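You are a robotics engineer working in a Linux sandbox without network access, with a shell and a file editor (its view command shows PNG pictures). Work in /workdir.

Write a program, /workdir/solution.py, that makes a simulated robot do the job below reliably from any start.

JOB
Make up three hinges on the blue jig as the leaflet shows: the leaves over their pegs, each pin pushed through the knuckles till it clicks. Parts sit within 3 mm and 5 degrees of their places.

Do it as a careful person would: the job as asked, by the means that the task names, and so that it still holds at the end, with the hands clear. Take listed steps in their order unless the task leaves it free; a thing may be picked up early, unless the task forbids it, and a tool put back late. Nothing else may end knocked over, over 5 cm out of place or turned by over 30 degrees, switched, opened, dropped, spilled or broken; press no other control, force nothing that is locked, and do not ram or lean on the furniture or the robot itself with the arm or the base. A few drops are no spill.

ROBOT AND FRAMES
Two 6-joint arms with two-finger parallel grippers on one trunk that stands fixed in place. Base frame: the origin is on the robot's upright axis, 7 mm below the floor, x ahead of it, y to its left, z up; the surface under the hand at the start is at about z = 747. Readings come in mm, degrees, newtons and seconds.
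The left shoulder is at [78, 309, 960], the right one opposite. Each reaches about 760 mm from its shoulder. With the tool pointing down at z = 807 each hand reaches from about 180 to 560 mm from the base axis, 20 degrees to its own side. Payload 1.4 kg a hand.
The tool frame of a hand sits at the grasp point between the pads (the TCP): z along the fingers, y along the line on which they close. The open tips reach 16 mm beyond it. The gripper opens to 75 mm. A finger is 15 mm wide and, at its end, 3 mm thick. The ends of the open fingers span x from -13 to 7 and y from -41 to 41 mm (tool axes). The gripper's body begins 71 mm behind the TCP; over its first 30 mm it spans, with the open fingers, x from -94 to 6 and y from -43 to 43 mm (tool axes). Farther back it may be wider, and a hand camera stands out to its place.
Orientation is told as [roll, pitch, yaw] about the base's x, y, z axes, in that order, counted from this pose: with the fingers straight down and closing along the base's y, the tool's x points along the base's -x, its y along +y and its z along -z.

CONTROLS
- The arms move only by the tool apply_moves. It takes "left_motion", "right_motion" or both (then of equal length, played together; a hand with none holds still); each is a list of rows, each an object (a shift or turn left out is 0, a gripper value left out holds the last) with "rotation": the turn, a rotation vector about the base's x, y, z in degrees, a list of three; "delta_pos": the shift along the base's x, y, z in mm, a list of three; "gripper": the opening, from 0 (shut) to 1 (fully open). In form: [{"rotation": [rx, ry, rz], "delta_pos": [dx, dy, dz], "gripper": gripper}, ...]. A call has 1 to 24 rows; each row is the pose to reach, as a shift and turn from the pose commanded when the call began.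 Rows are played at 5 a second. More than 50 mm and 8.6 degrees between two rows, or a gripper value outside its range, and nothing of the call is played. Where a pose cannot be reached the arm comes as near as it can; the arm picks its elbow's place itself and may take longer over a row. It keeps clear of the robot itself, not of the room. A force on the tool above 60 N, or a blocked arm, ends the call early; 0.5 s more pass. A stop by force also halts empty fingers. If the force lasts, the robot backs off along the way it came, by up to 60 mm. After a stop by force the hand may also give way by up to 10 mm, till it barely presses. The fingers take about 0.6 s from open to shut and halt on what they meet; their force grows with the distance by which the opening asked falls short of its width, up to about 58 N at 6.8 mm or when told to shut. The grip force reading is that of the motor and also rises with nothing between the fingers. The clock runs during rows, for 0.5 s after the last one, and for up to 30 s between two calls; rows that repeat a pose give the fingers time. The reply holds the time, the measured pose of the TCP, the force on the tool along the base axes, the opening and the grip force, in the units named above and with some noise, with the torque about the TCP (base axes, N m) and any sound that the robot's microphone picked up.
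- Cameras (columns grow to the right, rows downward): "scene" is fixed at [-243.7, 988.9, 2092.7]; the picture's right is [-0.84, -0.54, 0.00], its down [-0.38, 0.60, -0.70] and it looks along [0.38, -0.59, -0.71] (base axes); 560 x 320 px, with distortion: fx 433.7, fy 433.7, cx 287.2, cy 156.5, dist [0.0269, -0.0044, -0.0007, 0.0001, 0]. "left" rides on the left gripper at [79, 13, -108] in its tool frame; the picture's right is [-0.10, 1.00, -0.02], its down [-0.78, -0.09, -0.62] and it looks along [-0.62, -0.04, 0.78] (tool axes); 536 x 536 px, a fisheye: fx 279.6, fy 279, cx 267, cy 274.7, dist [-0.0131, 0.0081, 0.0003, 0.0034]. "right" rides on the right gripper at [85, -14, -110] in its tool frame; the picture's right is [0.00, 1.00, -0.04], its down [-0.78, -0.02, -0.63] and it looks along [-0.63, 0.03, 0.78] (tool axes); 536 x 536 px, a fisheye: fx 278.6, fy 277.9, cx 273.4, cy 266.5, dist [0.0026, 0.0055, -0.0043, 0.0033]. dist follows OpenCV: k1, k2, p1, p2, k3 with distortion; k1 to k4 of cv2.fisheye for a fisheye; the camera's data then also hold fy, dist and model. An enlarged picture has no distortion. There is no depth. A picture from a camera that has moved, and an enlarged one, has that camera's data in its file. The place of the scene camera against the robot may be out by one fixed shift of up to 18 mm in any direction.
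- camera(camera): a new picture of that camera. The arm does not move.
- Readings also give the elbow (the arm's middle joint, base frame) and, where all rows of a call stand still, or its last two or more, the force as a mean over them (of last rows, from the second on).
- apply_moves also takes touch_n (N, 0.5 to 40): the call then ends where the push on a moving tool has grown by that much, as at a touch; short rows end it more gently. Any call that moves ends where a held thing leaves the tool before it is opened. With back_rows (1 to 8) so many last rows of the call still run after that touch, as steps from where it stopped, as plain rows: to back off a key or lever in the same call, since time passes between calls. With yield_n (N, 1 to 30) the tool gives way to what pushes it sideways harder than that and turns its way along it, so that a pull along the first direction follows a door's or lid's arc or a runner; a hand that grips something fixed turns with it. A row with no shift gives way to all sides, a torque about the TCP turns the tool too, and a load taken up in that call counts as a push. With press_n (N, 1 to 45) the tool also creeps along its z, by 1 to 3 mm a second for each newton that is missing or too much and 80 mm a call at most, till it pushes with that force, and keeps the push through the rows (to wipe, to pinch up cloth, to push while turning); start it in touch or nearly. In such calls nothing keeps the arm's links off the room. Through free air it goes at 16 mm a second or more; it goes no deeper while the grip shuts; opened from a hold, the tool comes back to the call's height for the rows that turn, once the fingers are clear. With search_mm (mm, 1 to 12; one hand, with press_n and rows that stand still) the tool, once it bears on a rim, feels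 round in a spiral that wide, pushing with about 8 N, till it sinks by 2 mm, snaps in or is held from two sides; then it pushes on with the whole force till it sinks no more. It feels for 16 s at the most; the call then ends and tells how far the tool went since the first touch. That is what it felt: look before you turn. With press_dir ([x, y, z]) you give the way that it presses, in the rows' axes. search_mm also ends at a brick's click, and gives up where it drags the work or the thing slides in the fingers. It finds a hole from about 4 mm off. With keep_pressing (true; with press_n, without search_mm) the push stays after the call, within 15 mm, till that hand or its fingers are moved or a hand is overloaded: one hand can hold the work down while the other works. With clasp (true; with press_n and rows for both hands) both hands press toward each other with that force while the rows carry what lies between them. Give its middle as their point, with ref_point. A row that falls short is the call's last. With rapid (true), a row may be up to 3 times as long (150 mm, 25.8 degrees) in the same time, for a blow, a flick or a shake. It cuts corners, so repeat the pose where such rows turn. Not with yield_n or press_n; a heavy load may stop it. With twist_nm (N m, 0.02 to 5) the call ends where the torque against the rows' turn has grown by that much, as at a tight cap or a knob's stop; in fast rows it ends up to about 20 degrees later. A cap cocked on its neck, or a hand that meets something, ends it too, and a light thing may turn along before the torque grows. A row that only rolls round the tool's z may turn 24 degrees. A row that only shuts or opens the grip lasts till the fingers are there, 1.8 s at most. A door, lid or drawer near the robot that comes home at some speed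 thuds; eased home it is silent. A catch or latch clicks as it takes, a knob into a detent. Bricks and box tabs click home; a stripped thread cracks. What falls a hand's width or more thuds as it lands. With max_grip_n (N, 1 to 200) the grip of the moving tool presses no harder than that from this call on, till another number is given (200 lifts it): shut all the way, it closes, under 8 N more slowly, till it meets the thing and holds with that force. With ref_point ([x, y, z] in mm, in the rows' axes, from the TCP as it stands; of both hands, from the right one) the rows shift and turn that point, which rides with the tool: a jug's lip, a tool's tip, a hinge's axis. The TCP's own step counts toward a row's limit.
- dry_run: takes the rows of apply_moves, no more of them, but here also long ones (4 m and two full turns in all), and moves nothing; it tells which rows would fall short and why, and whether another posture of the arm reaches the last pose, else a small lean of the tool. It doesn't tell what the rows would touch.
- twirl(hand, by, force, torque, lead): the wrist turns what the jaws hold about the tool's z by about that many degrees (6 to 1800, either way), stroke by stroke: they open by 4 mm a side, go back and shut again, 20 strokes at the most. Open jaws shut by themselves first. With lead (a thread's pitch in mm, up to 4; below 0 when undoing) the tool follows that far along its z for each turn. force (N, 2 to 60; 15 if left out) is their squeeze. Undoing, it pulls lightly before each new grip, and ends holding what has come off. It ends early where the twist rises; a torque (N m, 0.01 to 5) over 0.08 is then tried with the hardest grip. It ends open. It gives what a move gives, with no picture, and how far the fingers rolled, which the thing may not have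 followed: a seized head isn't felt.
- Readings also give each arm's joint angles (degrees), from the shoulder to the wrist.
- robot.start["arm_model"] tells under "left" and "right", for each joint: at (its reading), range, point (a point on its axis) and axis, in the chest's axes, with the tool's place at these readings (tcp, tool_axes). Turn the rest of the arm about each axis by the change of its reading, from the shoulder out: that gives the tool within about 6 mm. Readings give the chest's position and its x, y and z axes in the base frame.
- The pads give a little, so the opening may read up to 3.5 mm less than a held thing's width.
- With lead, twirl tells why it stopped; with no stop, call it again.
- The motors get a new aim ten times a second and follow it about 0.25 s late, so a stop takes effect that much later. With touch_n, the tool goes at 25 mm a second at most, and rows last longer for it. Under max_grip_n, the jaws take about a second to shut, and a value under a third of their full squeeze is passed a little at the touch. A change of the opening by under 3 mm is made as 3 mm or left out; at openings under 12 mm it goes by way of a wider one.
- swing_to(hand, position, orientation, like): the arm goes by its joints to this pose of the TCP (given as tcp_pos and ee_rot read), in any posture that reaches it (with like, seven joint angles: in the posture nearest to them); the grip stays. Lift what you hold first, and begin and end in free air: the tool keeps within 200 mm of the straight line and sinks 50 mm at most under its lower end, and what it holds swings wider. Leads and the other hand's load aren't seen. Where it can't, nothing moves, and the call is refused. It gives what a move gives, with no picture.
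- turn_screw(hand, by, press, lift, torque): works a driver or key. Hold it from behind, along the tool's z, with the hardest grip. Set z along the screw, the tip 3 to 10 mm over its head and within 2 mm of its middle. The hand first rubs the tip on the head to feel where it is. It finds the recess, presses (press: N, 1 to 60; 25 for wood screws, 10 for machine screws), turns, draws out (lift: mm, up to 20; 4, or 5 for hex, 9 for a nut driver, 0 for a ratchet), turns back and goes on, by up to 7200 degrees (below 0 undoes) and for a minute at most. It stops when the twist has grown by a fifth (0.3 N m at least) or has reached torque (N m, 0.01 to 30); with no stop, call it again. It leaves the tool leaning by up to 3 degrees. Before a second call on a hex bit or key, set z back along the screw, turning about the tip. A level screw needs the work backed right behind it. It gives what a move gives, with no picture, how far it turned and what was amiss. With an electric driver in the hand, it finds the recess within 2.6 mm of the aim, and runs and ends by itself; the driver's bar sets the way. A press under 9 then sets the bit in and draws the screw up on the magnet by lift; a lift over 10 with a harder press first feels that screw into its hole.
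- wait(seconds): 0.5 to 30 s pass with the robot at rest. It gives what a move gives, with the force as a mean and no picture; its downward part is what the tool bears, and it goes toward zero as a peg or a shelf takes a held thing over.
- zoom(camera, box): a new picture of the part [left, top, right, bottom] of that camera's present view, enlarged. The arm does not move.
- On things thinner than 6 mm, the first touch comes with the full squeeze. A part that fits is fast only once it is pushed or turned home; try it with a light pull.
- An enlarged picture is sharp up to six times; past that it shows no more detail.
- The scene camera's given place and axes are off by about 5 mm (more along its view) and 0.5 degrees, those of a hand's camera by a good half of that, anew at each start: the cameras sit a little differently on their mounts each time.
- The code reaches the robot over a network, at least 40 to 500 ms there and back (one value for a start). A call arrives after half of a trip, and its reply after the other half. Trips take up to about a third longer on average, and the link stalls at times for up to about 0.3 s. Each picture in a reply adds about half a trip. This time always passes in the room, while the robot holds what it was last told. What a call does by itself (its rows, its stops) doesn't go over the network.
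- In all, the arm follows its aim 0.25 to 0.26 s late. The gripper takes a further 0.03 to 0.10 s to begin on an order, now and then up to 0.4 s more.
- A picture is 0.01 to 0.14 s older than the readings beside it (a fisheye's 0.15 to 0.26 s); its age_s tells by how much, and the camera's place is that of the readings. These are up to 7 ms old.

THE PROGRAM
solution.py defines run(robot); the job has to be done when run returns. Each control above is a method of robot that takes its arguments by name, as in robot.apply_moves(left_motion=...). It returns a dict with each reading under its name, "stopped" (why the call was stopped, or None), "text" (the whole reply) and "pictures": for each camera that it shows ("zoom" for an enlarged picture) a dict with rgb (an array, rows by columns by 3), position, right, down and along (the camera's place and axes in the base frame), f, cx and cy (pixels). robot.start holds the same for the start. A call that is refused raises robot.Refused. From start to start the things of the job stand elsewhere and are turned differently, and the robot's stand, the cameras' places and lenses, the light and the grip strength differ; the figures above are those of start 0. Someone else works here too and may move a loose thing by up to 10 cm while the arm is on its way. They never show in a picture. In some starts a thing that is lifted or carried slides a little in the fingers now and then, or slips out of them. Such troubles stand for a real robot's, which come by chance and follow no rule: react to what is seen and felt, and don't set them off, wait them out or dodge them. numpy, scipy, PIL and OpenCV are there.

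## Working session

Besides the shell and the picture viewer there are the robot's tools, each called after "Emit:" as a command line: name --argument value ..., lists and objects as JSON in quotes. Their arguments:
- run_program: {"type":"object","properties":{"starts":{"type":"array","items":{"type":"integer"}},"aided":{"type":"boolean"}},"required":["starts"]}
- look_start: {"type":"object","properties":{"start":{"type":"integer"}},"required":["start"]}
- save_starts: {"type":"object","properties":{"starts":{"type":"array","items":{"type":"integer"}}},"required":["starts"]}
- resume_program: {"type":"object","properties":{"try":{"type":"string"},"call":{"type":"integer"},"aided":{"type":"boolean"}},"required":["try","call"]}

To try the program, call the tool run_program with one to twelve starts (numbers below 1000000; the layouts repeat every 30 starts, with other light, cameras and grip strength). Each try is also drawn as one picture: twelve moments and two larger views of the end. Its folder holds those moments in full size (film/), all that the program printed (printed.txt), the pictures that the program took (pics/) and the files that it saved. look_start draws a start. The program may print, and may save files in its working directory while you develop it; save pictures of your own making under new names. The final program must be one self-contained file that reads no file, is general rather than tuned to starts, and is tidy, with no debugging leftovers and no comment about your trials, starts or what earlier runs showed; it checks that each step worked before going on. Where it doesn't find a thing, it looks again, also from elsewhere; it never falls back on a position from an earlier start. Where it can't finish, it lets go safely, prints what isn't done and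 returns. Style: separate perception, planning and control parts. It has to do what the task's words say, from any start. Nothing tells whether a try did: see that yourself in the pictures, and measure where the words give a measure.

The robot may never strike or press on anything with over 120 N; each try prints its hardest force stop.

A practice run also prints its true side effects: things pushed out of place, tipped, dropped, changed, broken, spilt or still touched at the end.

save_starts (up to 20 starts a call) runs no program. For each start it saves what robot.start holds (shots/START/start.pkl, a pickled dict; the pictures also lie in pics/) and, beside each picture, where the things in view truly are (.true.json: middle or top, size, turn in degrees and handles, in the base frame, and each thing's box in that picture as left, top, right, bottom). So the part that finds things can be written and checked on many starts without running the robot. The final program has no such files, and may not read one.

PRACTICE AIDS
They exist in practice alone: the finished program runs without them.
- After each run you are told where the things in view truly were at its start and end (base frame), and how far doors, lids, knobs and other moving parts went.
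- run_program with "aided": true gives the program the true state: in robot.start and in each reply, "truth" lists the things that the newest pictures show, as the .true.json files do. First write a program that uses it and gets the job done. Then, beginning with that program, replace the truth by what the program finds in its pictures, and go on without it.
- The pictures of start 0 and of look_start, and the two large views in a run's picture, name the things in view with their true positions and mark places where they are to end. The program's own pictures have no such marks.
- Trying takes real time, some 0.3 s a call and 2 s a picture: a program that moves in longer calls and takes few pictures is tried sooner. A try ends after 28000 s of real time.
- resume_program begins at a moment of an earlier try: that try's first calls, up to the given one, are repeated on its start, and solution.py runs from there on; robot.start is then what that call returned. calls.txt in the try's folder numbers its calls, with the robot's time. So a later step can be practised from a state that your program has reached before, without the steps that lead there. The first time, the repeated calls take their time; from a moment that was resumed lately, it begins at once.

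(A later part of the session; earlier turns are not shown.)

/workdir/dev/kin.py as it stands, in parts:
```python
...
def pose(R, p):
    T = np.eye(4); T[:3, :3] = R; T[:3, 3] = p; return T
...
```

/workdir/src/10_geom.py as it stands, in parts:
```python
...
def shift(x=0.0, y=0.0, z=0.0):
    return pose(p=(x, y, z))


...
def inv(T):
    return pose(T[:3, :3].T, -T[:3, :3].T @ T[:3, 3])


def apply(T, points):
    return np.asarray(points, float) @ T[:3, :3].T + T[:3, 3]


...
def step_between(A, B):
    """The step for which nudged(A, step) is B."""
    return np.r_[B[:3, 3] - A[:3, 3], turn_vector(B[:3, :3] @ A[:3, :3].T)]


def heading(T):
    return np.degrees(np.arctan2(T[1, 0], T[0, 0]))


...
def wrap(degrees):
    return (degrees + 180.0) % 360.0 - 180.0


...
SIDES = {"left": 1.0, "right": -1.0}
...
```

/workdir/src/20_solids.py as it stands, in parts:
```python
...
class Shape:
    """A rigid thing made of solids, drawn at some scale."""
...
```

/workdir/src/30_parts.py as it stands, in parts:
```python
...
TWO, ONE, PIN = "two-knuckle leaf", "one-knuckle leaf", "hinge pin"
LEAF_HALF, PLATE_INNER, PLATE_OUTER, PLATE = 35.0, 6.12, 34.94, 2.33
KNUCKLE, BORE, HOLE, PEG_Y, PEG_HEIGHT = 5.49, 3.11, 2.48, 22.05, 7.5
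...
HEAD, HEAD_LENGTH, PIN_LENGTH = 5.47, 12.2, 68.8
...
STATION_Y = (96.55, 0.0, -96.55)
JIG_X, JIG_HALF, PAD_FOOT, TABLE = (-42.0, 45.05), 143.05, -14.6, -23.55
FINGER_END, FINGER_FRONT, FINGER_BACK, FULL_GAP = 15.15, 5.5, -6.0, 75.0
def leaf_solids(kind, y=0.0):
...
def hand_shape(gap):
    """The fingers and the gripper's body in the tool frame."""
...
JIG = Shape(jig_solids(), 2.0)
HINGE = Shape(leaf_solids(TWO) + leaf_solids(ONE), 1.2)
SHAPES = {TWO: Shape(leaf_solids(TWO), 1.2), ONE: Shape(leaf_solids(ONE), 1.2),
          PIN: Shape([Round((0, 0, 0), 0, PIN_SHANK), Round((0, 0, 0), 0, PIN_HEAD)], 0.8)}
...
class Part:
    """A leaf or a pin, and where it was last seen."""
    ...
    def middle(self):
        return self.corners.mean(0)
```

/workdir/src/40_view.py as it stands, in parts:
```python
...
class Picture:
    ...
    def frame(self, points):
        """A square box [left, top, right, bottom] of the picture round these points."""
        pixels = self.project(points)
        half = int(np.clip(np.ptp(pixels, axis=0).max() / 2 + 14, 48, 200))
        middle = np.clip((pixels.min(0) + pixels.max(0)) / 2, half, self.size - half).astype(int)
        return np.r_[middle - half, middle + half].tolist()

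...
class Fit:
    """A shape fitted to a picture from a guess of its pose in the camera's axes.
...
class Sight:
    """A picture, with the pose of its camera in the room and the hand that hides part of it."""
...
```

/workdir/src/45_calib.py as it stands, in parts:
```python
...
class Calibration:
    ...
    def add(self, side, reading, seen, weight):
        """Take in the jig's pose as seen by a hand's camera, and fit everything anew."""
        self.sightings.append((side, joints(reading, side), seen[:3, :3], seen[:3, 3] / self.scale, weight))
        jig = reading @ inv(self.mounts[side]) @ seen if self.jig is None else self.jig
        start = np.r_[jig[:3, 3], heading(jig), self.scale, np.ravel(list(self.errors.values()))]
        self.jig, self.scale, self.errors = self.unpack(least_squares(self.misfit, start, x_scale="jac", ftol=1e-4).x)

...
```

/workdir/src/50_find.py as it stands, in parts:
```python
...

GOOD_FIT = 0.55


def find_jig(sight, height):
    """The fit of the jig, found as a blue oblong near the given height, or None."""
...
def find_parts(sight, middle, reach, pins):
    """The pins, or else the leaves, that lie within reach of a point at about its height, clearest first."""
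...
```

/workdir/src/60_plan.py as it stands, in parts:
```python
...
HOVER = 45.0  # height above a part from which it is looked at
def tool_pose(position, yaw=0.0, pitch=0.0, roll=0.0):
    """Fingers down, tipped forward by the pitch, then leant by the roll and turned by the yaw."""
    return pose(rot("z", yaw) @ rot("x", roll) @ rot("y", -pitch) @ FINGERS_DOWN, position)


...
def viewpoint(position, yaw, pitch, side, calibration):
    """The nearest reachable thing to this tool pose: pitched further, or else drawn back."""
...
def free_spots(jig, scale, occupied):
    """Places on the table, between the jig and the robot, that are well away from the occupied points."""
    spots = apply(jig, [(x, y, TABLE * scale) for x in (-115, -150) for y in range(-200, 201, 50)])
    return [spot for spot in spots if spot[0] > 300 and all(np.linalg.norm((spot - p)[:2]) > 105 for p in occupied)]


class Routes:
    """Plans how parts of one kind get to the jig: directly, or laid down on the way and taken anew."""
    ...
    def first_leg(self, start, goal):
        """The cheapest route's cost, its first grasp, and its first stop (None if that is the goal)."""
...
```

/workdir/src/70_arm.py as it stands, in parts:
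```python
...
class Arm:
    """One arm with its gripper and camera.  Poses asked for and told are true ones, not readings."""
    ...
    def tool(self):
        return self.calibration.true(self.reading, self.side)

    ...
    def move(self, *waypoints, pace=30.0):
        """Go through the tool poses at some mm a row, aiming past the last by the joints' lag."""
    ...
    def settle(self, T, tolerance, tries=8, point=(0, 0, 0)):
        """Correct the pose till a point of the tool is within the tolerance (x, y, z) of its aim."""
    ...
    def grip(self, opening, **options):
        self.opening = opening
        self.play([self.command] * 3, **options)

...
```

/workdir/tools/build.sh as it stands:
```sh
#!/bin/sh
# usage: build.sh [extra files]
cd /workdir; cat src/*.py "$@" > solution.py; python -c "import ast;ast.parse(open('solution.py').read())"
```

```bash
cd /workdir && cat > src/80_job.py <<'E'
# ======================================================================================
# Control: the job
# ======================================================================================

TABLE_GUESS = 750.0
TRAVEL_HEIGHT = 50.0  # of the grasp point above the pads
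FIRST_LOOKS = [((450, 150, 930), 0, 25), ((420, 0, 950), -15, 20), ((400, 280, 980), 0, 20)]
JIG_LOOKS = [((-90, 60, 130), 0, 12), ((-50, 95, 80), -40, 5), ((-40, 70, 60), 20, 22), ((0, 97, 45), 0, 20),
             ((-10, 0, 50), 0, 22)]
PART_LOOKS = [((10, 310, 100), 0, 15), ((-90, 280, 60), 0, 15)]
FURTHER_LOOKS = [((x, y, 90), 0, 10) for y in (60, 220, 380, 500) for x in (-170, -60, 50)]


class Mishap(Exception):
    """A step did not turn out as it should."""


class Job:
    def __init__(self, robot):
        self.calibration = Calibration()
        self.arms = {side: Arm(robot, side, self.calibration) for side in SIDES}
        self.loose, self.fitted, self.occupied = [], {}, []

    @property
    def scale(self):
        return self.calibration.scale

    def seat(self, kind, station, jig=None):
        """Where a part of this kind belongs."""
        offset = (-LEAF_HALF, STATION_Y[station], KNUCKLE) if kind == PIN else (0, STATION_Y[station], 0)
        return (self.calibration.jig if jig is None else jig) @ shift(*self.scale * np.array(offset))

    # ----- getting about

    def park(self, side):
        arm, home = self.arms[side], tool_pose((280, 430 * SIDES[side], 960))
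        if np.linalg.norm(arm.tool[:3, 3] - home[:3, 3]) > 70:
            arm.travel(home, min(900, arm.tool[2, 3] + 70))

    def use(self, side):
        """The arm of that side, with the other one out of its way."""
        for other in SIDES.keys() - {side}:
            self.park(other)
        return self.arms[side]

    def travel(self, arm, T):
        if not arm.travel(T, self.calibration.jig[2, 3] + TRAVEL_HEIGHT):
            raise Mishap(f"the {arm.side} arm did not get where it was sent")

    def look_from(self, arm, look, origin):
        """A picture from a pose given for the left arm about an origin, and mirrored for the right."""
        (position, yaw, pitch), sign = look, SIDES[arm.side]
        T = viewpoint(apply(origin, np.multiply(position, (1, sign, 1))), heading(origin) + sign * yaw, pitch,
                      arm.side, self.calibration)
        if T is not None:
            arm.travel(T, T[2, 3])
        return arm.look()

    # ----- taking stock

    def discover_jig(self):
        for look, side in itertools.product(FIRST_LOOKS, SIDES):
            arm = self.use(side)
            sight = self.look_from(arm, look, np.eye(4))
            fit = find_jig(sight, TABLE_GUESS)
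            if fit:
                self.calibration.add(side, arm.reading, inv(sight.camera) @ fit.pose, 0.15)
                return side
        raise Mishap("the jig is not to be seen")

    def find_fingers(self, arm):
        """Measure where the camera sits on its hand, from the fingertips over the bare table."""
        fits = []
        for y in (95, 20, 170):
            self.look_from(arm, ((-190, y, 110), 0, 0), self.calibration.jig)
            sight = arm.look(apply(arm.tool, [(0, -40, 8), (0, 40, 8)]))
            fits.append(Fit(sight.picture, hand_shape(FULL_GAP), arm.mount, (3, 2, 4, 0.2, 0.2, 0.2, 0)))
            if fits[-1].score > 0.75:
                break
        self.calibration.mounts[arm.side] = max(fits, key=lambda fit: fit.score).pose

    def calibrate(self, arm):
        self.find_fingers(arm)
        for look in JIG_LOOKS:
            jig = self.calibration.jig
            sight = self.look_from(arm, look, jig)
            fits = [sight.fit(JIG, jig, (5, 6, 4, 1.5, 1.5, 1.5, 2), rounds=3), find_jig(sight, jig[2, 3] + PAD_FOOT)]
            jig = max(filter(None, fits), key=lambda fit: fit.score).pose
            near_half = list(itertools.product(JIG_X, SIDES[arm.side] * np.array([-30, JIG_HALF]), [PAD_FOOT]))
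            sight = arm.look(apply(jig, self.scale * np.array(near_half)))
            fit = sight.fit(JIG, jig, (1, 1, 1, 0.7, 1.5, 0.5, 2), rounds=3)
            if fit.score > GOOD_FIT:
                self.calibration.add(arm.side, arm.reading, inv(sight.camera) @ fit.pose, 1.0)

    def notice(self, sight, middle, reach, pins):
        """Take the parts that lie round a point into the list of loose ones, and return them."""
        level = self.calibration.jig[2, 3] - (9 if pins else 13)
        found = [part for part in find_parts(sight, np.r_[middle[:2], level], reach, pins)
                 if abs(part.pose[2, 3] - level) < 25
                 and not any(part.is_like(other) for other in self.fitted.values())]
        self.loose = [old for old in self.loose if not any(old.is_like(part) for part in found)] + found
        return found

    def search(self, arm, looks):
        for look in looks:
            sight = self.look_from(arm, look, self.calibration.jig)
            for pins in (False, True):
                self.notice(sight, arm.tool[:3, 3], 170, pins)

    def survey(self):
        first = self.discover_jig()
        for side in sorted(SIDES, key=lambda side: side != first):
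            self.calibrate(self.use(side))
        for side in sorted(SIDES, key=lambda side: side == first):
            self.search(self.use(side), PART_LOOKS)
        self.occupied = [part.middle for part in self.loose]

    def locate_jig(self, sight, guess, slack, held=()):
        """The jig with the leaves on it, as this camera sees it from here."""
        leaves = [solid for kind, station in self.fitted if kind != PIN for solid in leaf_solids(kind, STATION_Y[station])]
        shape = Shape(JIG.solids + leaves, JIG.spacing)
        for widening in (1, 2.5):
            fit = sight.fit(shape, guess, widening * np.array(slack), held, rounds=3)
            if fit.score > GOOD_FIT:
                return fit.pose
        raise Mishap("the jig does not look as it should")

    # ----- handling parts

    def pick(self, arm, part, grasp):
        """Take the part up and return its pose in the tool's frame."""
        arm.opening = FULL_GAP
        self.travel(arm, shift(z=HOVER) @ part.pose @ grasp.tool)
        self.loose.remove(part)
        found = self.notice(arm.look(), part.middle, 140, part.kind == PIN)
        found = [new for new in found if new.kind == part.kind and new.is_like(part)
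                 and abs(wrap(heading(new.pose) - heading(part.pose))) < 15]
        if not found:
            raise Mishap(f"the {part.kind} no longer lies as it did")
        part = found[0]
        fit = arm.look(part.corners).fit(SHAPES[part.kind], part.pose, CLOSE_SLACK[part.kind])
        if fit.score < GOOD_FIT:
            self.loose.remove(part)
            raise Mishap(f"that is no {part.kind}")
        part.pose = fit.pose
        T = part.pose @ grasp.tool
        arm.opening = grasp.width + 9
        arm.move(shift(z=14) @ T, pace=12)
        arm.settle(shift(z=14) @ T, (1.2, 1.2, 2), tries=4)
        arm.move(T, pace=5)
        arm.settle(T, (1.2, 1.2, 0.7), tries=4)
        arm.grip(0.0)
        taken = arm.tool
        arm.move(shift(z=25) @ taken, pace=8)
        if abs(arm.gap - grasp.width + 1.5) > 3.5:
            raise Mishap(f"the {part.kind} was missed")
        self.loose.remove(part)
        return self.in_hand(arm, part.kind, inv(taken) @ part.pose)[0]

    def in_hand(self, arm, kind, hold, also=()):
        """Look at what the hand holds: its pose in the tool's frame, and the picture."""
        part = Part(kind, arm.tool @ hold, self.scale)
        sight = arm.look(np.r_[part.corners, np.reshape(also, (-1, 3))])
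        for slack in (np.array(CLOSE_SLACK[kind]) * 1.5, SLIP_SLACK[kind]):
            fit = sight.fit(SHAPES[kind], part.pose, slack, rounds=3)
            if fit.score > 0.6:
                return inv(arm.tool) @ fit.pose, sight
        raise Mishap(f"the {kind} is not seen in the hand")

    def lay_down(self, arm, kind, hold, T):
        """Lay the held part on the table."""
        self.travel(arm, shift(z=15) @ T @ inv(hold))
        hold = self.in_hand(arm, kind, hold)[0]
        for height in range(3, -10, -2):
            arm.move(shift(z=height) @ T @ inv(hold), pace=3)
            if (arm.tool @ hold)[2, 3] - T[2, 3] - height > 2.0:
                break
        self.loose.append(Part(kind, arm.tool @ hold, self.scale))
        self.let_go(arm)

    def let_go(self, arm):
        arm.grip(min(FULL_GAP, arm.gap + 8))
        arm.move(shift(z=HOVER - 10) @ arm.tool, pace=10)

    def place_leaf(self, arm, kind, hold, station):
        jig = self.calibration.jig
        self.travel(arm, shift(z=35) @ self.seat(kind, station) @ inv(hold))
        jig = self.locate_jig(arm.look(), jig, (3, 4, 3, 0.7, 0.7, 0.7, 0), [Part(kind, arm.tool @ hold, self.scale)])
        clear = (2 * KNUCKLE if kind == ONE else PEG_HEIGHT) * self.scale
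        for attempt in range(5):
            arm.move(shift(z=clear + 5) @ self.seat(kind, station, jig) @ inv(hold), pace=8)
            hold, sight = self.in_hand(arm, kind, hold, self.pad_corners(station, jig))
            jig = self.locate_jig(sight, jig, (1, 1, 1, 0.3, 0.3, 0.3, 1), [Part(kind, arm.tool @ hold, self.scale)])
            T = self.seat(kind, station, jig) @ inv(hold)
            arm.settle(shift(z=clear + 1.5) @ T, (0.5, 0.5, 1.0))
            for height in (clear - 3, clear - 3.5, 2.0, 0.5):
                arm.move(shift(z=height) @ T, pace=2)
                off = step_between(T, arm.tool)
                print("   lower", height, off.round(1))
            if off[2] < 4.5:
                break
        self.let_go(arm)
        arm.grip(FULL_GAP)
        seat = self.seat(kind, station, jig)
        sight = arm.look(self.pad_corners(station, jig))
        others = list(self.fitted.values())
        fit = sight.fit(SHAPES[kind], seat, (1.5, 1.5, 2, 4, 3, 2, 1), others, rounds=3)
        leaf = Part(kind, fit.pose, self.scale)
        jig = self.locate_jig(sight, jig, (1, 1, 1, 0.3, 0.3, 0.3, 1), [leaf])
        off = step_between(np.eye(4), inv(self.seat(kind, station, jig)) @ leaf.pose)
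        print("   seated?", round(fit.score, 2), off.round(2))
        if fit.score < GOOD_FIT or np.abs(off).max() > 1.5:
            self.loose.append(leaf)
            raise Mishap(f"the {kind} is not down on its pegs")
        self.fitted[kind, station] = Part(kind, self.seat(kind, station), self.scale)

    def pad_corners(self, station, jig):
        return apply(self.seat(TWO, station, jig), self.scale * np.array([(-45, -38, TABLE), (-45, 38, TABLE), (35, 0, 12)]))

    def place_pin(self, arm, hold, station):
        length = PIN_LENGTH * self.scale
        self.travel(arm, self.seat(PIN, station) @ shift(-length - 12, 0, 25) @ inv(hold))
        jig = self.locate_jig(arm.look(), self.calibration.jig, (3, 4, 3, 0.7, 0.7, 0.7, 0), [Part(PIN, arm.tool @ hold, self.scale)])
        arm.move(self.seat(PIN, station, jig) @ shift(-length - 10) @ inv(hold), pace=8)
        hold, sight = self.in_hand(arm, PIN, hold, self.pad_corners(station, jig))
        held = [Part(PIN, arm.tool @ hold, self.scale)]
        jig = self.locate_jig(sight, jig, (1, 1, 1, 0.3, 0.3, 0.3, 1), held)
        seat, tip = self.seat(PIN, station, jig), apply(hold, (length, 0, 0))
        arm.settle(seat @ shift(-length - 3) @ inv(hold), (1.5, 0.6, 0.6), point=tip)
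        for x in list(np.linspace(-length + 6, -4, 6)) + list(range(0, 40, 3)):
            ok = arm.move(seat @ shift(x) @ inv(hold), pace=3)
            print("   push", round(x), step_between(np.eye(4), inv(seat) @ arm.tool @ hold).round(1), arm.force, arm.gap)
            if not ok or np.linalg.norm(arm.force) > 45:
                break
        arm.command = arm.reading if not ok else arm.command
        arm.move(arm.tool, pace=8)
        arm.look(self.pad_corners(station, jig))
        self.let_go(arm)
        sight = arm.look(self.pad_corners(station, jig))
        self.fitted[PIN, station] = Part(PIN, self.seat(PIN, station), self.scale)

    # ----- the steps of the leaflet

    def fit_all(self, kind):
        routes = Routes(kind, free_spots(self.calibration.jig, self.scale, self.occupied), self.calibration)
        for _ in range(10):
            stations = [n for n in range(len(STATION_Y)) if (kind, n) not in self.fitted]
            if not stations:
                return
            choice = routes.choose([part for part in self.loose if part.kind == kind],
                                   {n: self.seat(kind, n) for n in stations})
            if choice is None:
                for side in SIDES:
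                    self.search(self.use(side), PART_LOOKS)
                continue
            part, station, grasp, stop = choice
            arm = self.use(grasp.side)
            try:
                hold = self.pick(arm, part, grasp)
                if stop is not None:
                    self.lay_down(arm, kind, hold, stop)
                elif kind == PIN:
                    self.place_pin(arm, hold, station)
                else:
                    self.place_leaf(arm, kind, hold, station)
            except Mishap as mishap:
                print(mishap)
        raise Mishap(f"not every {kind} could be fitted")


def run(robot):
    job = Job(robot)
    try:
        job.survey()
        for kind in (TWO, ONE, PIN):
            job.fit_all(kind)
    except Mishap as mishap:
        print(f"Not done: {mishap}")
    for side in SIDES:
        job.park(side)
E
python - <<'E'
s=open('src/60_plan.py').read()
s=s.rstrip('\n')+'''

    def choose(self, parts, goals):
        """The next leg of the cheapest way to share the parts out: part, station, grasp and stop, or None."""
        legs = {(part, n): self.first_leg(part.pose, goal) for part in parts for n, goal in goals.items()}
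        count = min(len(parts), len(goals))
        shares = [list(zip(some, stations)) for some in itertools.combinations(parts, count)
                  for stations in itertools.permutations(goals, count)]
        share = min(shares, key=lambda pairs: sum(min(legs[pair][0], 100.0) for pair in pairs))
        pair = min(share, key=lambda pair: legs[pair][0], default=None)
        return pair + legs[pair][1:] if pair and np.isfinite(legs[pair][0]) else None


'''
open('src/60_plan.py','w').write(s)
s=open('src/30_parts.py').read()
s=s.rstrip('\n')+'''

    def is_like(self, other):
        """Whether the two lie so near that they must be one and the same thing."""
        return (self.kind == PIN) == (other.kind == PIN) and np.linalg.norm((self.middle - other.middle)[:2]) < 22


'''
open('src/30_parts.py','w').write(s)
s=open('src/50_find.py').read()
s=s.replace("GOOD_FIT = 0.55\n","""GOOD_FIT = 0.55
CLOSE_SLACK = {TWO: (1, 1, 1, 1, 1, 1, 3), ONE: (1, 1, 1, 1, 1, 1, 3), PIN: (1.5, 1, 1, 0.01, 0.7, 1, 3)}
SLIP_SLACK = {TWO: (4, 2, 3, 4, 10, 3, 2), ONE: (4, 2, 3, 4, 10, 3, 2), PIN: (4, 1.5, 3, 0.01, 10, 3, 2)}
""")
open('src/50_find.py','w').write(s)
E
cat > dev/debug.py <<'E'


# ---------------- development logging (not part of the final program)
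import pickle, re, traceback, time as _time
np.set_printoptions(precision=2,suppress=True,linewidth=200)
class _Spy:
    def __init__(s,robot): s.r=robot; s.start=robot.start; s.Refused=robot.Refused; s.n=0; s.log=[]; s.t=0; s.truth=None
    def __getattr__(s,name):
        def call(**kw):
            r=getattr(s.r,name)(**kw); s.n+=1; s.t=r.get('time',s.t)
            if r.get('pictures') and r.get('truth'): s.truth=r['truth']
            if name not in('camera','zoom'):
                odd=[l for l in r['text'].split('\n') if not re.match(r'time|(left|right)_|chest|(left|right) joints allow',l)]
                if odd or r['stopped']: print(f'      [{s.n}]',r['stopped'],odd)
            s.log.append((s.n,name,kw,{k:v for k,v in r.items() if k not in('pictures',)})); return r
        return call
_FITS=[]; _spy=None
def _name(shape): return {id(v):k for k,v in SHAPES.items()}.get(id(shape),'hinge' if shape is HINGE else 'jig')
_fit=Sight.fit
def _fit2(self,shape,guess,slack,others=(),rounds=2,**kw):
    f=_fit(self,shape,guess,slack,others,rounds,**kw)
    if rounds>1: _FITS.append(dict(n=self.n,name=_name(shape),guess=guess,slack=slack,pose=f.pose,score=f.score,share=f.share,doubt=f.doubt,others=[(p.kind,p.pose) for p in others]))
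    return f
Sight.fit=_fit2
_SIGHTS={}
_look=Arm.look
def _look2(self,points=None):
    v=_look(self,points); v.n=_spy.n; _SIGHTS[v.n]=dict(side=self.side,camera=v.camera,gap=self.gap,mount=self.mount,scale=v.scale,reading=self.reading,jig=self.calibration.jig,zoom=points is not None); return v
Arm.look=_look2
def _trace(cls,name,show):
    f=getattr(cls,name)
    def g(self,*a,**k):
        n=_spy.n; nf=len(_FITS); r=None
        try: r=f(self,*a,**k); return r
        finally:
            try: txt=show(self,r,*a)
            except Exception as e: txt='-'
            print(f'[{n+1}-{_spy.n}] {_spy.t:.0f}s {name}',txt,' '.join(f"{x['name'][:3]}{x['score']*100:.0f}" for x in _FITS[nf:][-12:]))
    setattr(cls,name,g)
def _rel(job,T): return step_between(np.eye(4),inv(job.calibration.jig)@T).round(1)
_trace(Job,'calibrate',lambda s,r,a:f'{a.side} scale {s.scale:.3f} jig {s.calibration.jig[:3,3]} {heading(s.calibration.jig):.1f} err {s.calibration.errors[a.side][:6].round(1)}')
_trace(Job,'survey',lambda s,r:''.join(f'\n    {p.kind[:3]} {_rel(s,p.pose)} {p.score:.2f}' for p in s.loose))
_trace(Job,'pick',lambda s,r,a,p,g:f'{p.kind[:3]} {a.side} p{g.pitch} at {_rel(s,p.pose)} gap-width {a.gap-g.width:.1f} hold {step_between(np.eye(4),g.tool@r).round(1) if r is not None else None}')
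_trace(Job,'lay_down',lambda s,r,a,k,h,T:f'{_rel(s,T)} -> {_rel(s,s.loose[-1].pose)}')
_trace(Job,'place_leaf',lambda s,r,a,k,h,n:f'{k[:3]} {n}')
_trace(Job,'place_pin',lambda s,r,a,h,n:f'{n}')
_run=run
def run(robot):
    global _spy
    _spy=_Spy(robot); t=_time.process_time()
    try: _run(_spy)
    finally:
        pickle.dump(dict(log=_spy.log,fits=_FITS,sights=_SIGHTS,truth=robot.start.get('truth')),open('log.pkl','wb')); print('cpu',round(_time.process_time()-t))
E
tools/build.sh dev/debug.py
```

```text
(no output)
```

Emit:
run_program --starts '[0,1,2]' --aided true

```text
start 0: the program ran to its end; ended at 264 s after 147 calls; force stops 1, the hardest at 60 N; side effects: hg outer0 was dropped, not set down; picture: runs/010_start0/film.png
truly, at the start (base frame, mm): two-knuckle leaf middle [534.0, -256.0, 766.0], turned -93.0 degrees; one-knuckle leaf middle [530.0, 253.0, 766.0], turned -100.0 degrees; two-knuckle leaf middle [518.0, 323.0, 766.0], turned -83.0 degrees; one-knuckle leaf middle [554.0, -342.0, 766.0], turned -78.0 degrees; two-knuckle leaf middle [541.0, 184.0, 766.0], turned -89.0 degrees; one-knuckle leaf middle [555.0, -411.0, 766.0], turned -93.0 degrees; hinge pin middle [436.0, -270.0, 766.0], turned -89.0 degrees; hinge pin middle [437.0, -312.0, 766.0], turned -89.0 degrees; hinge pin middle [438.0, -354.0, 766.0], turned -89.0 degrees
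truly, at the end (base frame, mm): two-knuckle leaf middle [278.0, -449.0, 753.0], turned -94.0 degrees; one-knuckle leaf middle [530.0, 253.0, 766.0], turned -100.0 degrees; two-knuckle leaf middle [282.0, 388.0, 749.0], turned 153.0 degrees; one-knuckle leaf middle [554.0, -342.0, 766.0], turned -78.0 degrees; two-knuckle leaf middle [503.0, 176.0, 762.0], turned -90.0 degrees; one-knuckle leaf middle [555.0, -411.0, 766.0], turned -93.0 degrees; hinge pin middle [436.0, -270.0, 766.0], turned -89.0 degrees; hinge pin middle [437.0, -312.0, 766.0], turned -89.0 degrees; hinge pin middle [438.0, -354.0, 766.0], turned -89.0 degrees
 0.7] gap-width -41.0 hold None two85
the two-knuckle leaf was missed
      [97] None ['stops so far: 1, the hardest at 60 N']
      [100] None ['stops so far: 1, the hardest at 60 N']
      [101] None ['stops so far: 1, the hardest at 60 N']
      [102] None ['stops so far: 1, the hardest at 60 N']
      [103] None ['stops so far: 1, the hardest at 60 N']
      [104] None ['stops so far: 1, the hardest at 60 N']
      [105] None ['stops so far: 1, the hardest at 60 N']
      [106] None ['stops so far: 1, the hardest at 60 N']
      [107] None ['stops so far: 1, the hardest at 60 N']
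      [108] None ['stops so far: 1, the hardest at 60 N']
      [109] None ['stops so far: 1, the hardest at 60 N']
      [110] None ['stops so far: 1, the hardest at 60 N']
      [111] None ['stops so far: 1, the hardest at 60 N']
[97-111] 181s pick two left p20 at [ 43.8 206.4 -11.5   0.2   0.2  -0.4] gap-width -13.3 hold None two84
the two-knuckle leaf was missed
      [112] None ['stops so far: 1, the hardest at 60 N']
      [113] None ['stops so far: 1, the hardest at 60 N']
[112-114] 183s pick two left p20 at [ 42.5 204.7 -11.5  -0.    0.2  -1.4] gap-width 33.5 hold None 
the two-knuckle leaf no longer lies as it did
      [115] None ['stops so far: 1, the hardest at 60 N']
      [117] None ['stops so far: 1, the hardest at 60 N']
      [119] None ['stops so far: 1, the hardest at 60 N']
      [120] None ['stops so far: 1, the hardest at 60 N']
      [121] None ['stops so far: 1, the hardest at 60 N']
      [123] None ['stops so far: 1, the hardest at 60 N']
      [125] None ['stops so far: 1, the hardest at 60 N']
      [126] None ['stops so far: 1, the hardest at 60 N']
      [128] None ['stops so far: 1, the hardest at 60 N']
      [130] None ['stops so far: 1, the hardest at 60 N']
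      [131] None ['stops so far: 1, the hardest at 60 N']
      [132] None ['stops so far: 1, the hardest at 60 N']
      [134] None ['stops so far: 1, the hardest at 60 N']
      [136] None ['stops so far: 1, the hardest at 60 N']
      [137] None ['stops so far: 1, the hardest at 60 N']
      [138] None ['stops so far: 1, the hardest at 60 N']
      [140] None ['stops so far: 1, the hardest at 60 N']
      [142] None ['stops so far: 1, the hardest at 60 N']
      [143] None ['stops so far: 1, the hardest at 60 N']
      [145] None ['stops so far: 1, the hardest at 60 N']
Not done: not every two-knuckle leaf could be fitted
      [147] None ['stops so far: 1, the hardest at 60 N']
cpu 52

start 1: the program ran to its end; ended at 202 s after 118 calls; force stops 0; side effects: none; picture: runs/010_start1/film.png
truly, at the start (base frame, mm): two-knuckle leaf middle [652.0, -389.0, 761.0], turned 87.0 degrees; one-knuckle leaf middle [645.0, -241.0, 761.0], turned -78.0 degrees; two-knuckle leaf middle [541.0, 267.0, 761.0], turned -78.0 degrees; one-knuckle leaf middle [658.0, -299.0, 761.0], turned -79.0 degrees; two-knuckle leaf middle [559.0, 209.0, 761.0], turned -79.0 degrees; one-knuckle leaf middle [525.0, 348.0, 761.0], turned 99.0 degrees; hinge pin middle [533.0, -267.0, 762.0], turned -78.0 degrees; hinge pin middle [542.0, -310.0, 762.0], turned -78.0 degrees; hinge pin middle [550.0, -352.0, 762.0], turned -78.0 degrees
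truly, at the end (base frame, mm): two-knuckle leaf middle [640.0, -352.0, 756.0], turned 90.0 degrees; one-knuckle leaf middle [645.0, -241.0, 761.0], turned -78.0 degrees; two-knuckle leaf middle [548.0, 235.0, 757.0], turned -78.0 degrees; one-knuckle leaf middle [658.0, -299.0, 761.0], turned -79.0 degrees; two-knuckle leaf middle [570.0, 146.0, 751.0], turned -83.0 degrees; one-knuckle leaf middle [525.0, 348.0, 761.0], turned 99.0 degrees; hinge pin middle [533.0, -267.0, 762.0], turned -78.0 degrees; hinge pin middle [542.0, -310.0, 762.0], turned -78.0 degrees; hinge pin middle [550.0, -352.0, 762.0], turned -78.0 degrees
-225.8  -15.4    0.8   -0.3   98.2] 0.50
    hin [ -89.4 -309.2   -9.6    0.4   -0.4   90.6] 0.72
    hin [ -34.9 -308.8  -18.6    0.3   -0.3   90.5] 0.68
    hin [ 151.2 -255.7   -9.8    0.2   -0.1   97.4] 0.56
    hin [ 163.2 -261.7   -8.7    0.     0.     5.8] 0.54
    hin [  21.2 -161.3   -6.5   -0.8   -0.  -179.2] 0.51
    hin [ 137.2 -199.7   -5.5   -0.6    0.6   94.6] 0.51
    one [  47.4 -203.8  -15.6   -0.4   -1.     0. ] 0.72
    one [  45.7 -264.9  -13.3   -0.3    0.    -0.4] 0.66
    one [ -69.5 -273.3  -16.6    0.2    0.8    1.2] 0.54
    one [ -79.4 -227.6  -11.9    0.5    2.6    1.1] 0.53
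    hin [ -51.5 -153.8  -16.1    0.1   -0.1   90.8] 0.64
    hin [ -97.2 -267.3  -11.5    0.    -0.9    0.1] 0.57
    hin [ -95.4 -220.9  -15.3   -0.     1.1    1.3] 0.56
    one [ 45.  362.   -9.3  -0.4  -0.7 176.7] 0.69
    hin [-34.2 161.9  -8.6  -0.   -0.8  -0.1] 0.71
    hin [ 13.4 303.9 -13.7   0.1   0.1 -90.8] 0.51
    two [ 57.2 216.1  -7.7   0.6   1.2  -1.6] 0.62
    two [ 52.8 275.7  -9.    1.    0.7  -0.5] 0.61
    hin [-44.3 153.3 -12.7  -0.2  -0.2 -90.8] 0.62 jig77 jig84 jig75 jig75 jig75 jig75 jig81 jig74 jig74 jig74 jig74 jig76
[51-58] 92s pick two left p20 at [ 57.2 216.1  -7.7   0.6   1.2  -1.6] gap-width -13.3 hold None two83
the two-knuckle leaf was missed
[59-66] 102s pick two left p20 at [ 45.6 282.7 -12.6   0.   -0.2  -0.2] gap-width -13.5 hold None two82
the two-knuckle leaf was missed
[67-68] 104s pick two left p20 at [ 47.5 280.1 -10.2   0.2  -0.4  -0.2] gap-width 32.3 hold None 
the two-knuckle leaf no longer lies as it did
[69-70] 106s pick two left p20 at [ 50.5 214.5 -11.4   0.7  -0.6   2.4] gap-width 32.3 hold None 
the two-knuckle leaf no longer lies as it did
[72-82] 130s pick two right p30 at [  26.1 -352.1  -10.9    0.5    0.2  165.8] gap-width -13.3 hold None two91
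the two-knuckle leaf was missed
[83-91] 142s pick two right p30 at [  26.5 -351.2  -13.1    0.1    0.2  165.8] gap-width -13.3 hold None two91
the two-knuckle leaf was missed
[92-93] 143s pick two right p30 at [  24.7 -341.1  -12.7    0.     0.2  165.6] gap-width 32.3 hold None 
the two-knuckle leaf no longer lies as it did
[105-115] 195s pick two left p20 at [ 55.7 155.4 -23.3   4.7  -0.2  -4.3] gap-width -13.3 hold None two85
the two-knuckle leaf was missed
[116-117] 196s pick two left p20 at [ 54.1 157.1 -26.2  10.2  -0.6  -4.4] gap-width 32.3 hold None 
the two-knuckle leaf no longer lies as it did
Not done: not every two-knuckle leaf could be fitted
cpu 40

start 2: the program ran to its end; ended at 231 s after 124 calls; force stops 0; side effects: hg outer0 is still touched; hg outer2 was dropped, not set down; picture: runs/010_start2/film.png
truly, at the start (base frame, mm): two-knuckle leaf middle [496.0, -286.0, 751.0], turned -107.0 degrees; one-knuckle leaf middle [585.0, 292.0, 751.0], turned -87.0 degrees; two-knuckle leaf middle [568.0, 213.0, 751.0], turned -99.0 degrees; one-knuckle leaf middle [485.0, -377.0, 751.0], turned -82.0 degrees; two-knuckle leaf middle [548.0, 145.0, 751.0], turned -92.0 degrees; one-knuckle leaf middle [468.0, -456.0, 751.0], turned -93.0 degrees; hinge pin middle [373.0, -285.0, 752.0], turned -99.0 degrees; hinge pin middle [367.0, -327.0, 752.0], turned -99.0 degrees; hinge pin middle [360.0, -370.0, 752.0], turned -99.0 degrees
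truly, at the end (base frame, mm): two-knuckle leaf middle [272.0, -427.0, 940.0], turned -13.0 degrees; one-knuckle leaf middle [585.0, 292.0, 751.0], turned -87.0 degrees; two-knuckle leaf middle [541.0, 192.0, 748.0], turned -97.0 degrees; one-knuckle leaf middle [485.0, -377.0, 751.0], turned -82.0 degrees; two-knuckle leaf middle [275.0, 436.0, 738.0], turned -105.0 degrees; one-knuckle leaf middle [468.0, -456.0, 751.0], turned -93.0 degrees; hinge pin middle [373.0, -285.0, 752.0], turned -99.0 degrees; hinge pin middle [367.0, -327.0, 752.0], turned -99.0 degrees; hinge pin middle [360.0, -370.0, 752.0], turned -99.0 degrees
64 jig64 jig64 jig72 jig61 jig61 jig61 jig61 jig66
[24-41] 62s calibrate right scale 1.041 jig [480.4  -66.65 759.84] -7.8 err [ 0.5 -0.4 -0.7 -0.8  0.8  1. ] jig73 jig80 jig73 jig74 jig74 jig74 jig79 jig72 jig72 jig72 jig72 jig71
[1-50] 88s survey 
    one [  45.5 -368.3  -11.3   -0.4    0.1    6.2] 0.75
    two [  46.3 -225.3  -13.2   -1.2   -0.1   -7.8] 0.69
    one [   2.5 -117.4  -14.3   -0.    -0.1    0.2] 0.51
    hin [ -93.1 -313.6   -0.7    0.5   -0.5   90.5] 0.74
    hin [ -44.6 -313.3   -3.2    0.6   -0.5   90.9] 0.72
    one [  48.6 -284.2  -10.4    0.    -0.1   17.1] 0.72
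    hin [ -52.3 -138.3  -14.6   -0.2    0.2   90.8] 0.63
    hin [ -98.5 -225.6   -9.4    0.    -1.     0.3] 0.59
    hin [ -90.1 -315.1  -14.3   -0.     0.5    0.8] 0.56
    hin [ -98.9 -269.3   -7.8   -0.    -0.3    0.6] 0.55
    two [ 35.9 205.8 -14.6   1.1  -0.1   6.5] 0.66
    one [ 45.9 386.1 -12.8   0.9   0.3  12.1] 0.62
    two [ 44.6 276.1 -14.1   0.6  -0.3  -0.6] 0.62
    hin [  11.   153.7  -14.1   -0.7    0.  -179. ] 0.51 jig73 jig80 jig73 jig74 jig74 jig74 jig79 jig72 jig72 jig72 jig72 jig71
[52-59] 108s pick two right p20 at [  46.3 -225.3  -13.2   -1.2   -0.1   -7.8] gap-width -13.2 hold None two82
the two-knuckle leaf was missed
[61-68] 128s pick two left p20 at [ 35.9 205.8 -14.6   1.1  -0.1   6.5] gap-width -13.2 hold None two78
the two-knuckle leaf was missed
      [70] None ['heard: thud']
[70-71] 137s pick two right p20 at [  47.7 -223.7  -12.    -0.5    0.    -7.5] gap-width 33.0 hold None 
the two-knuckle leaf no longer lies as it did
      [73] None ['heard: thud']
[73-81] 158s pick two left p20 at [ 44.4 277.  -13.4   0.3   0.1  -0.3] gap-width -13.2 hold None two76
the two-knuckle leaf was missed
[82-83] 160s pick two left p20 at [ 36.4 207.1 -13.6   0.2   0.3   6.5] gap-width 32.4 hold None 
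the two-knuckle leaf no longer lies as it did
[84-90] 171s pick two left p20 at [ 37.7 270.1 -12.4   0.2   0.3  -1.4] gap-width -13.2 hold None two78
the two-knuckle leaf was missed
[91-100] 185s pick two left p20 at [ 37.8 271.2 -13.4   0.1   0.4  -1.4] gap-width -13.2 hold None two76
the two-knuckle leaf was missed
[101-102] 186s pick two left p20 at [ 35.7 265.7 -13.2   0.1   0.4  -1.2] gap-width 33.0 hold None 
the two-knuckle leaf no longer lies as it did
[112-123] 228s pick two right p20 at [-125.3 -420.6  -20.3    2.4    0.4  179.6] gap-width -40.5 hold None two57
the two-knuckle leaf was missed
Not done: not every two-knuckle leaf could be fitted
cpu 39
```

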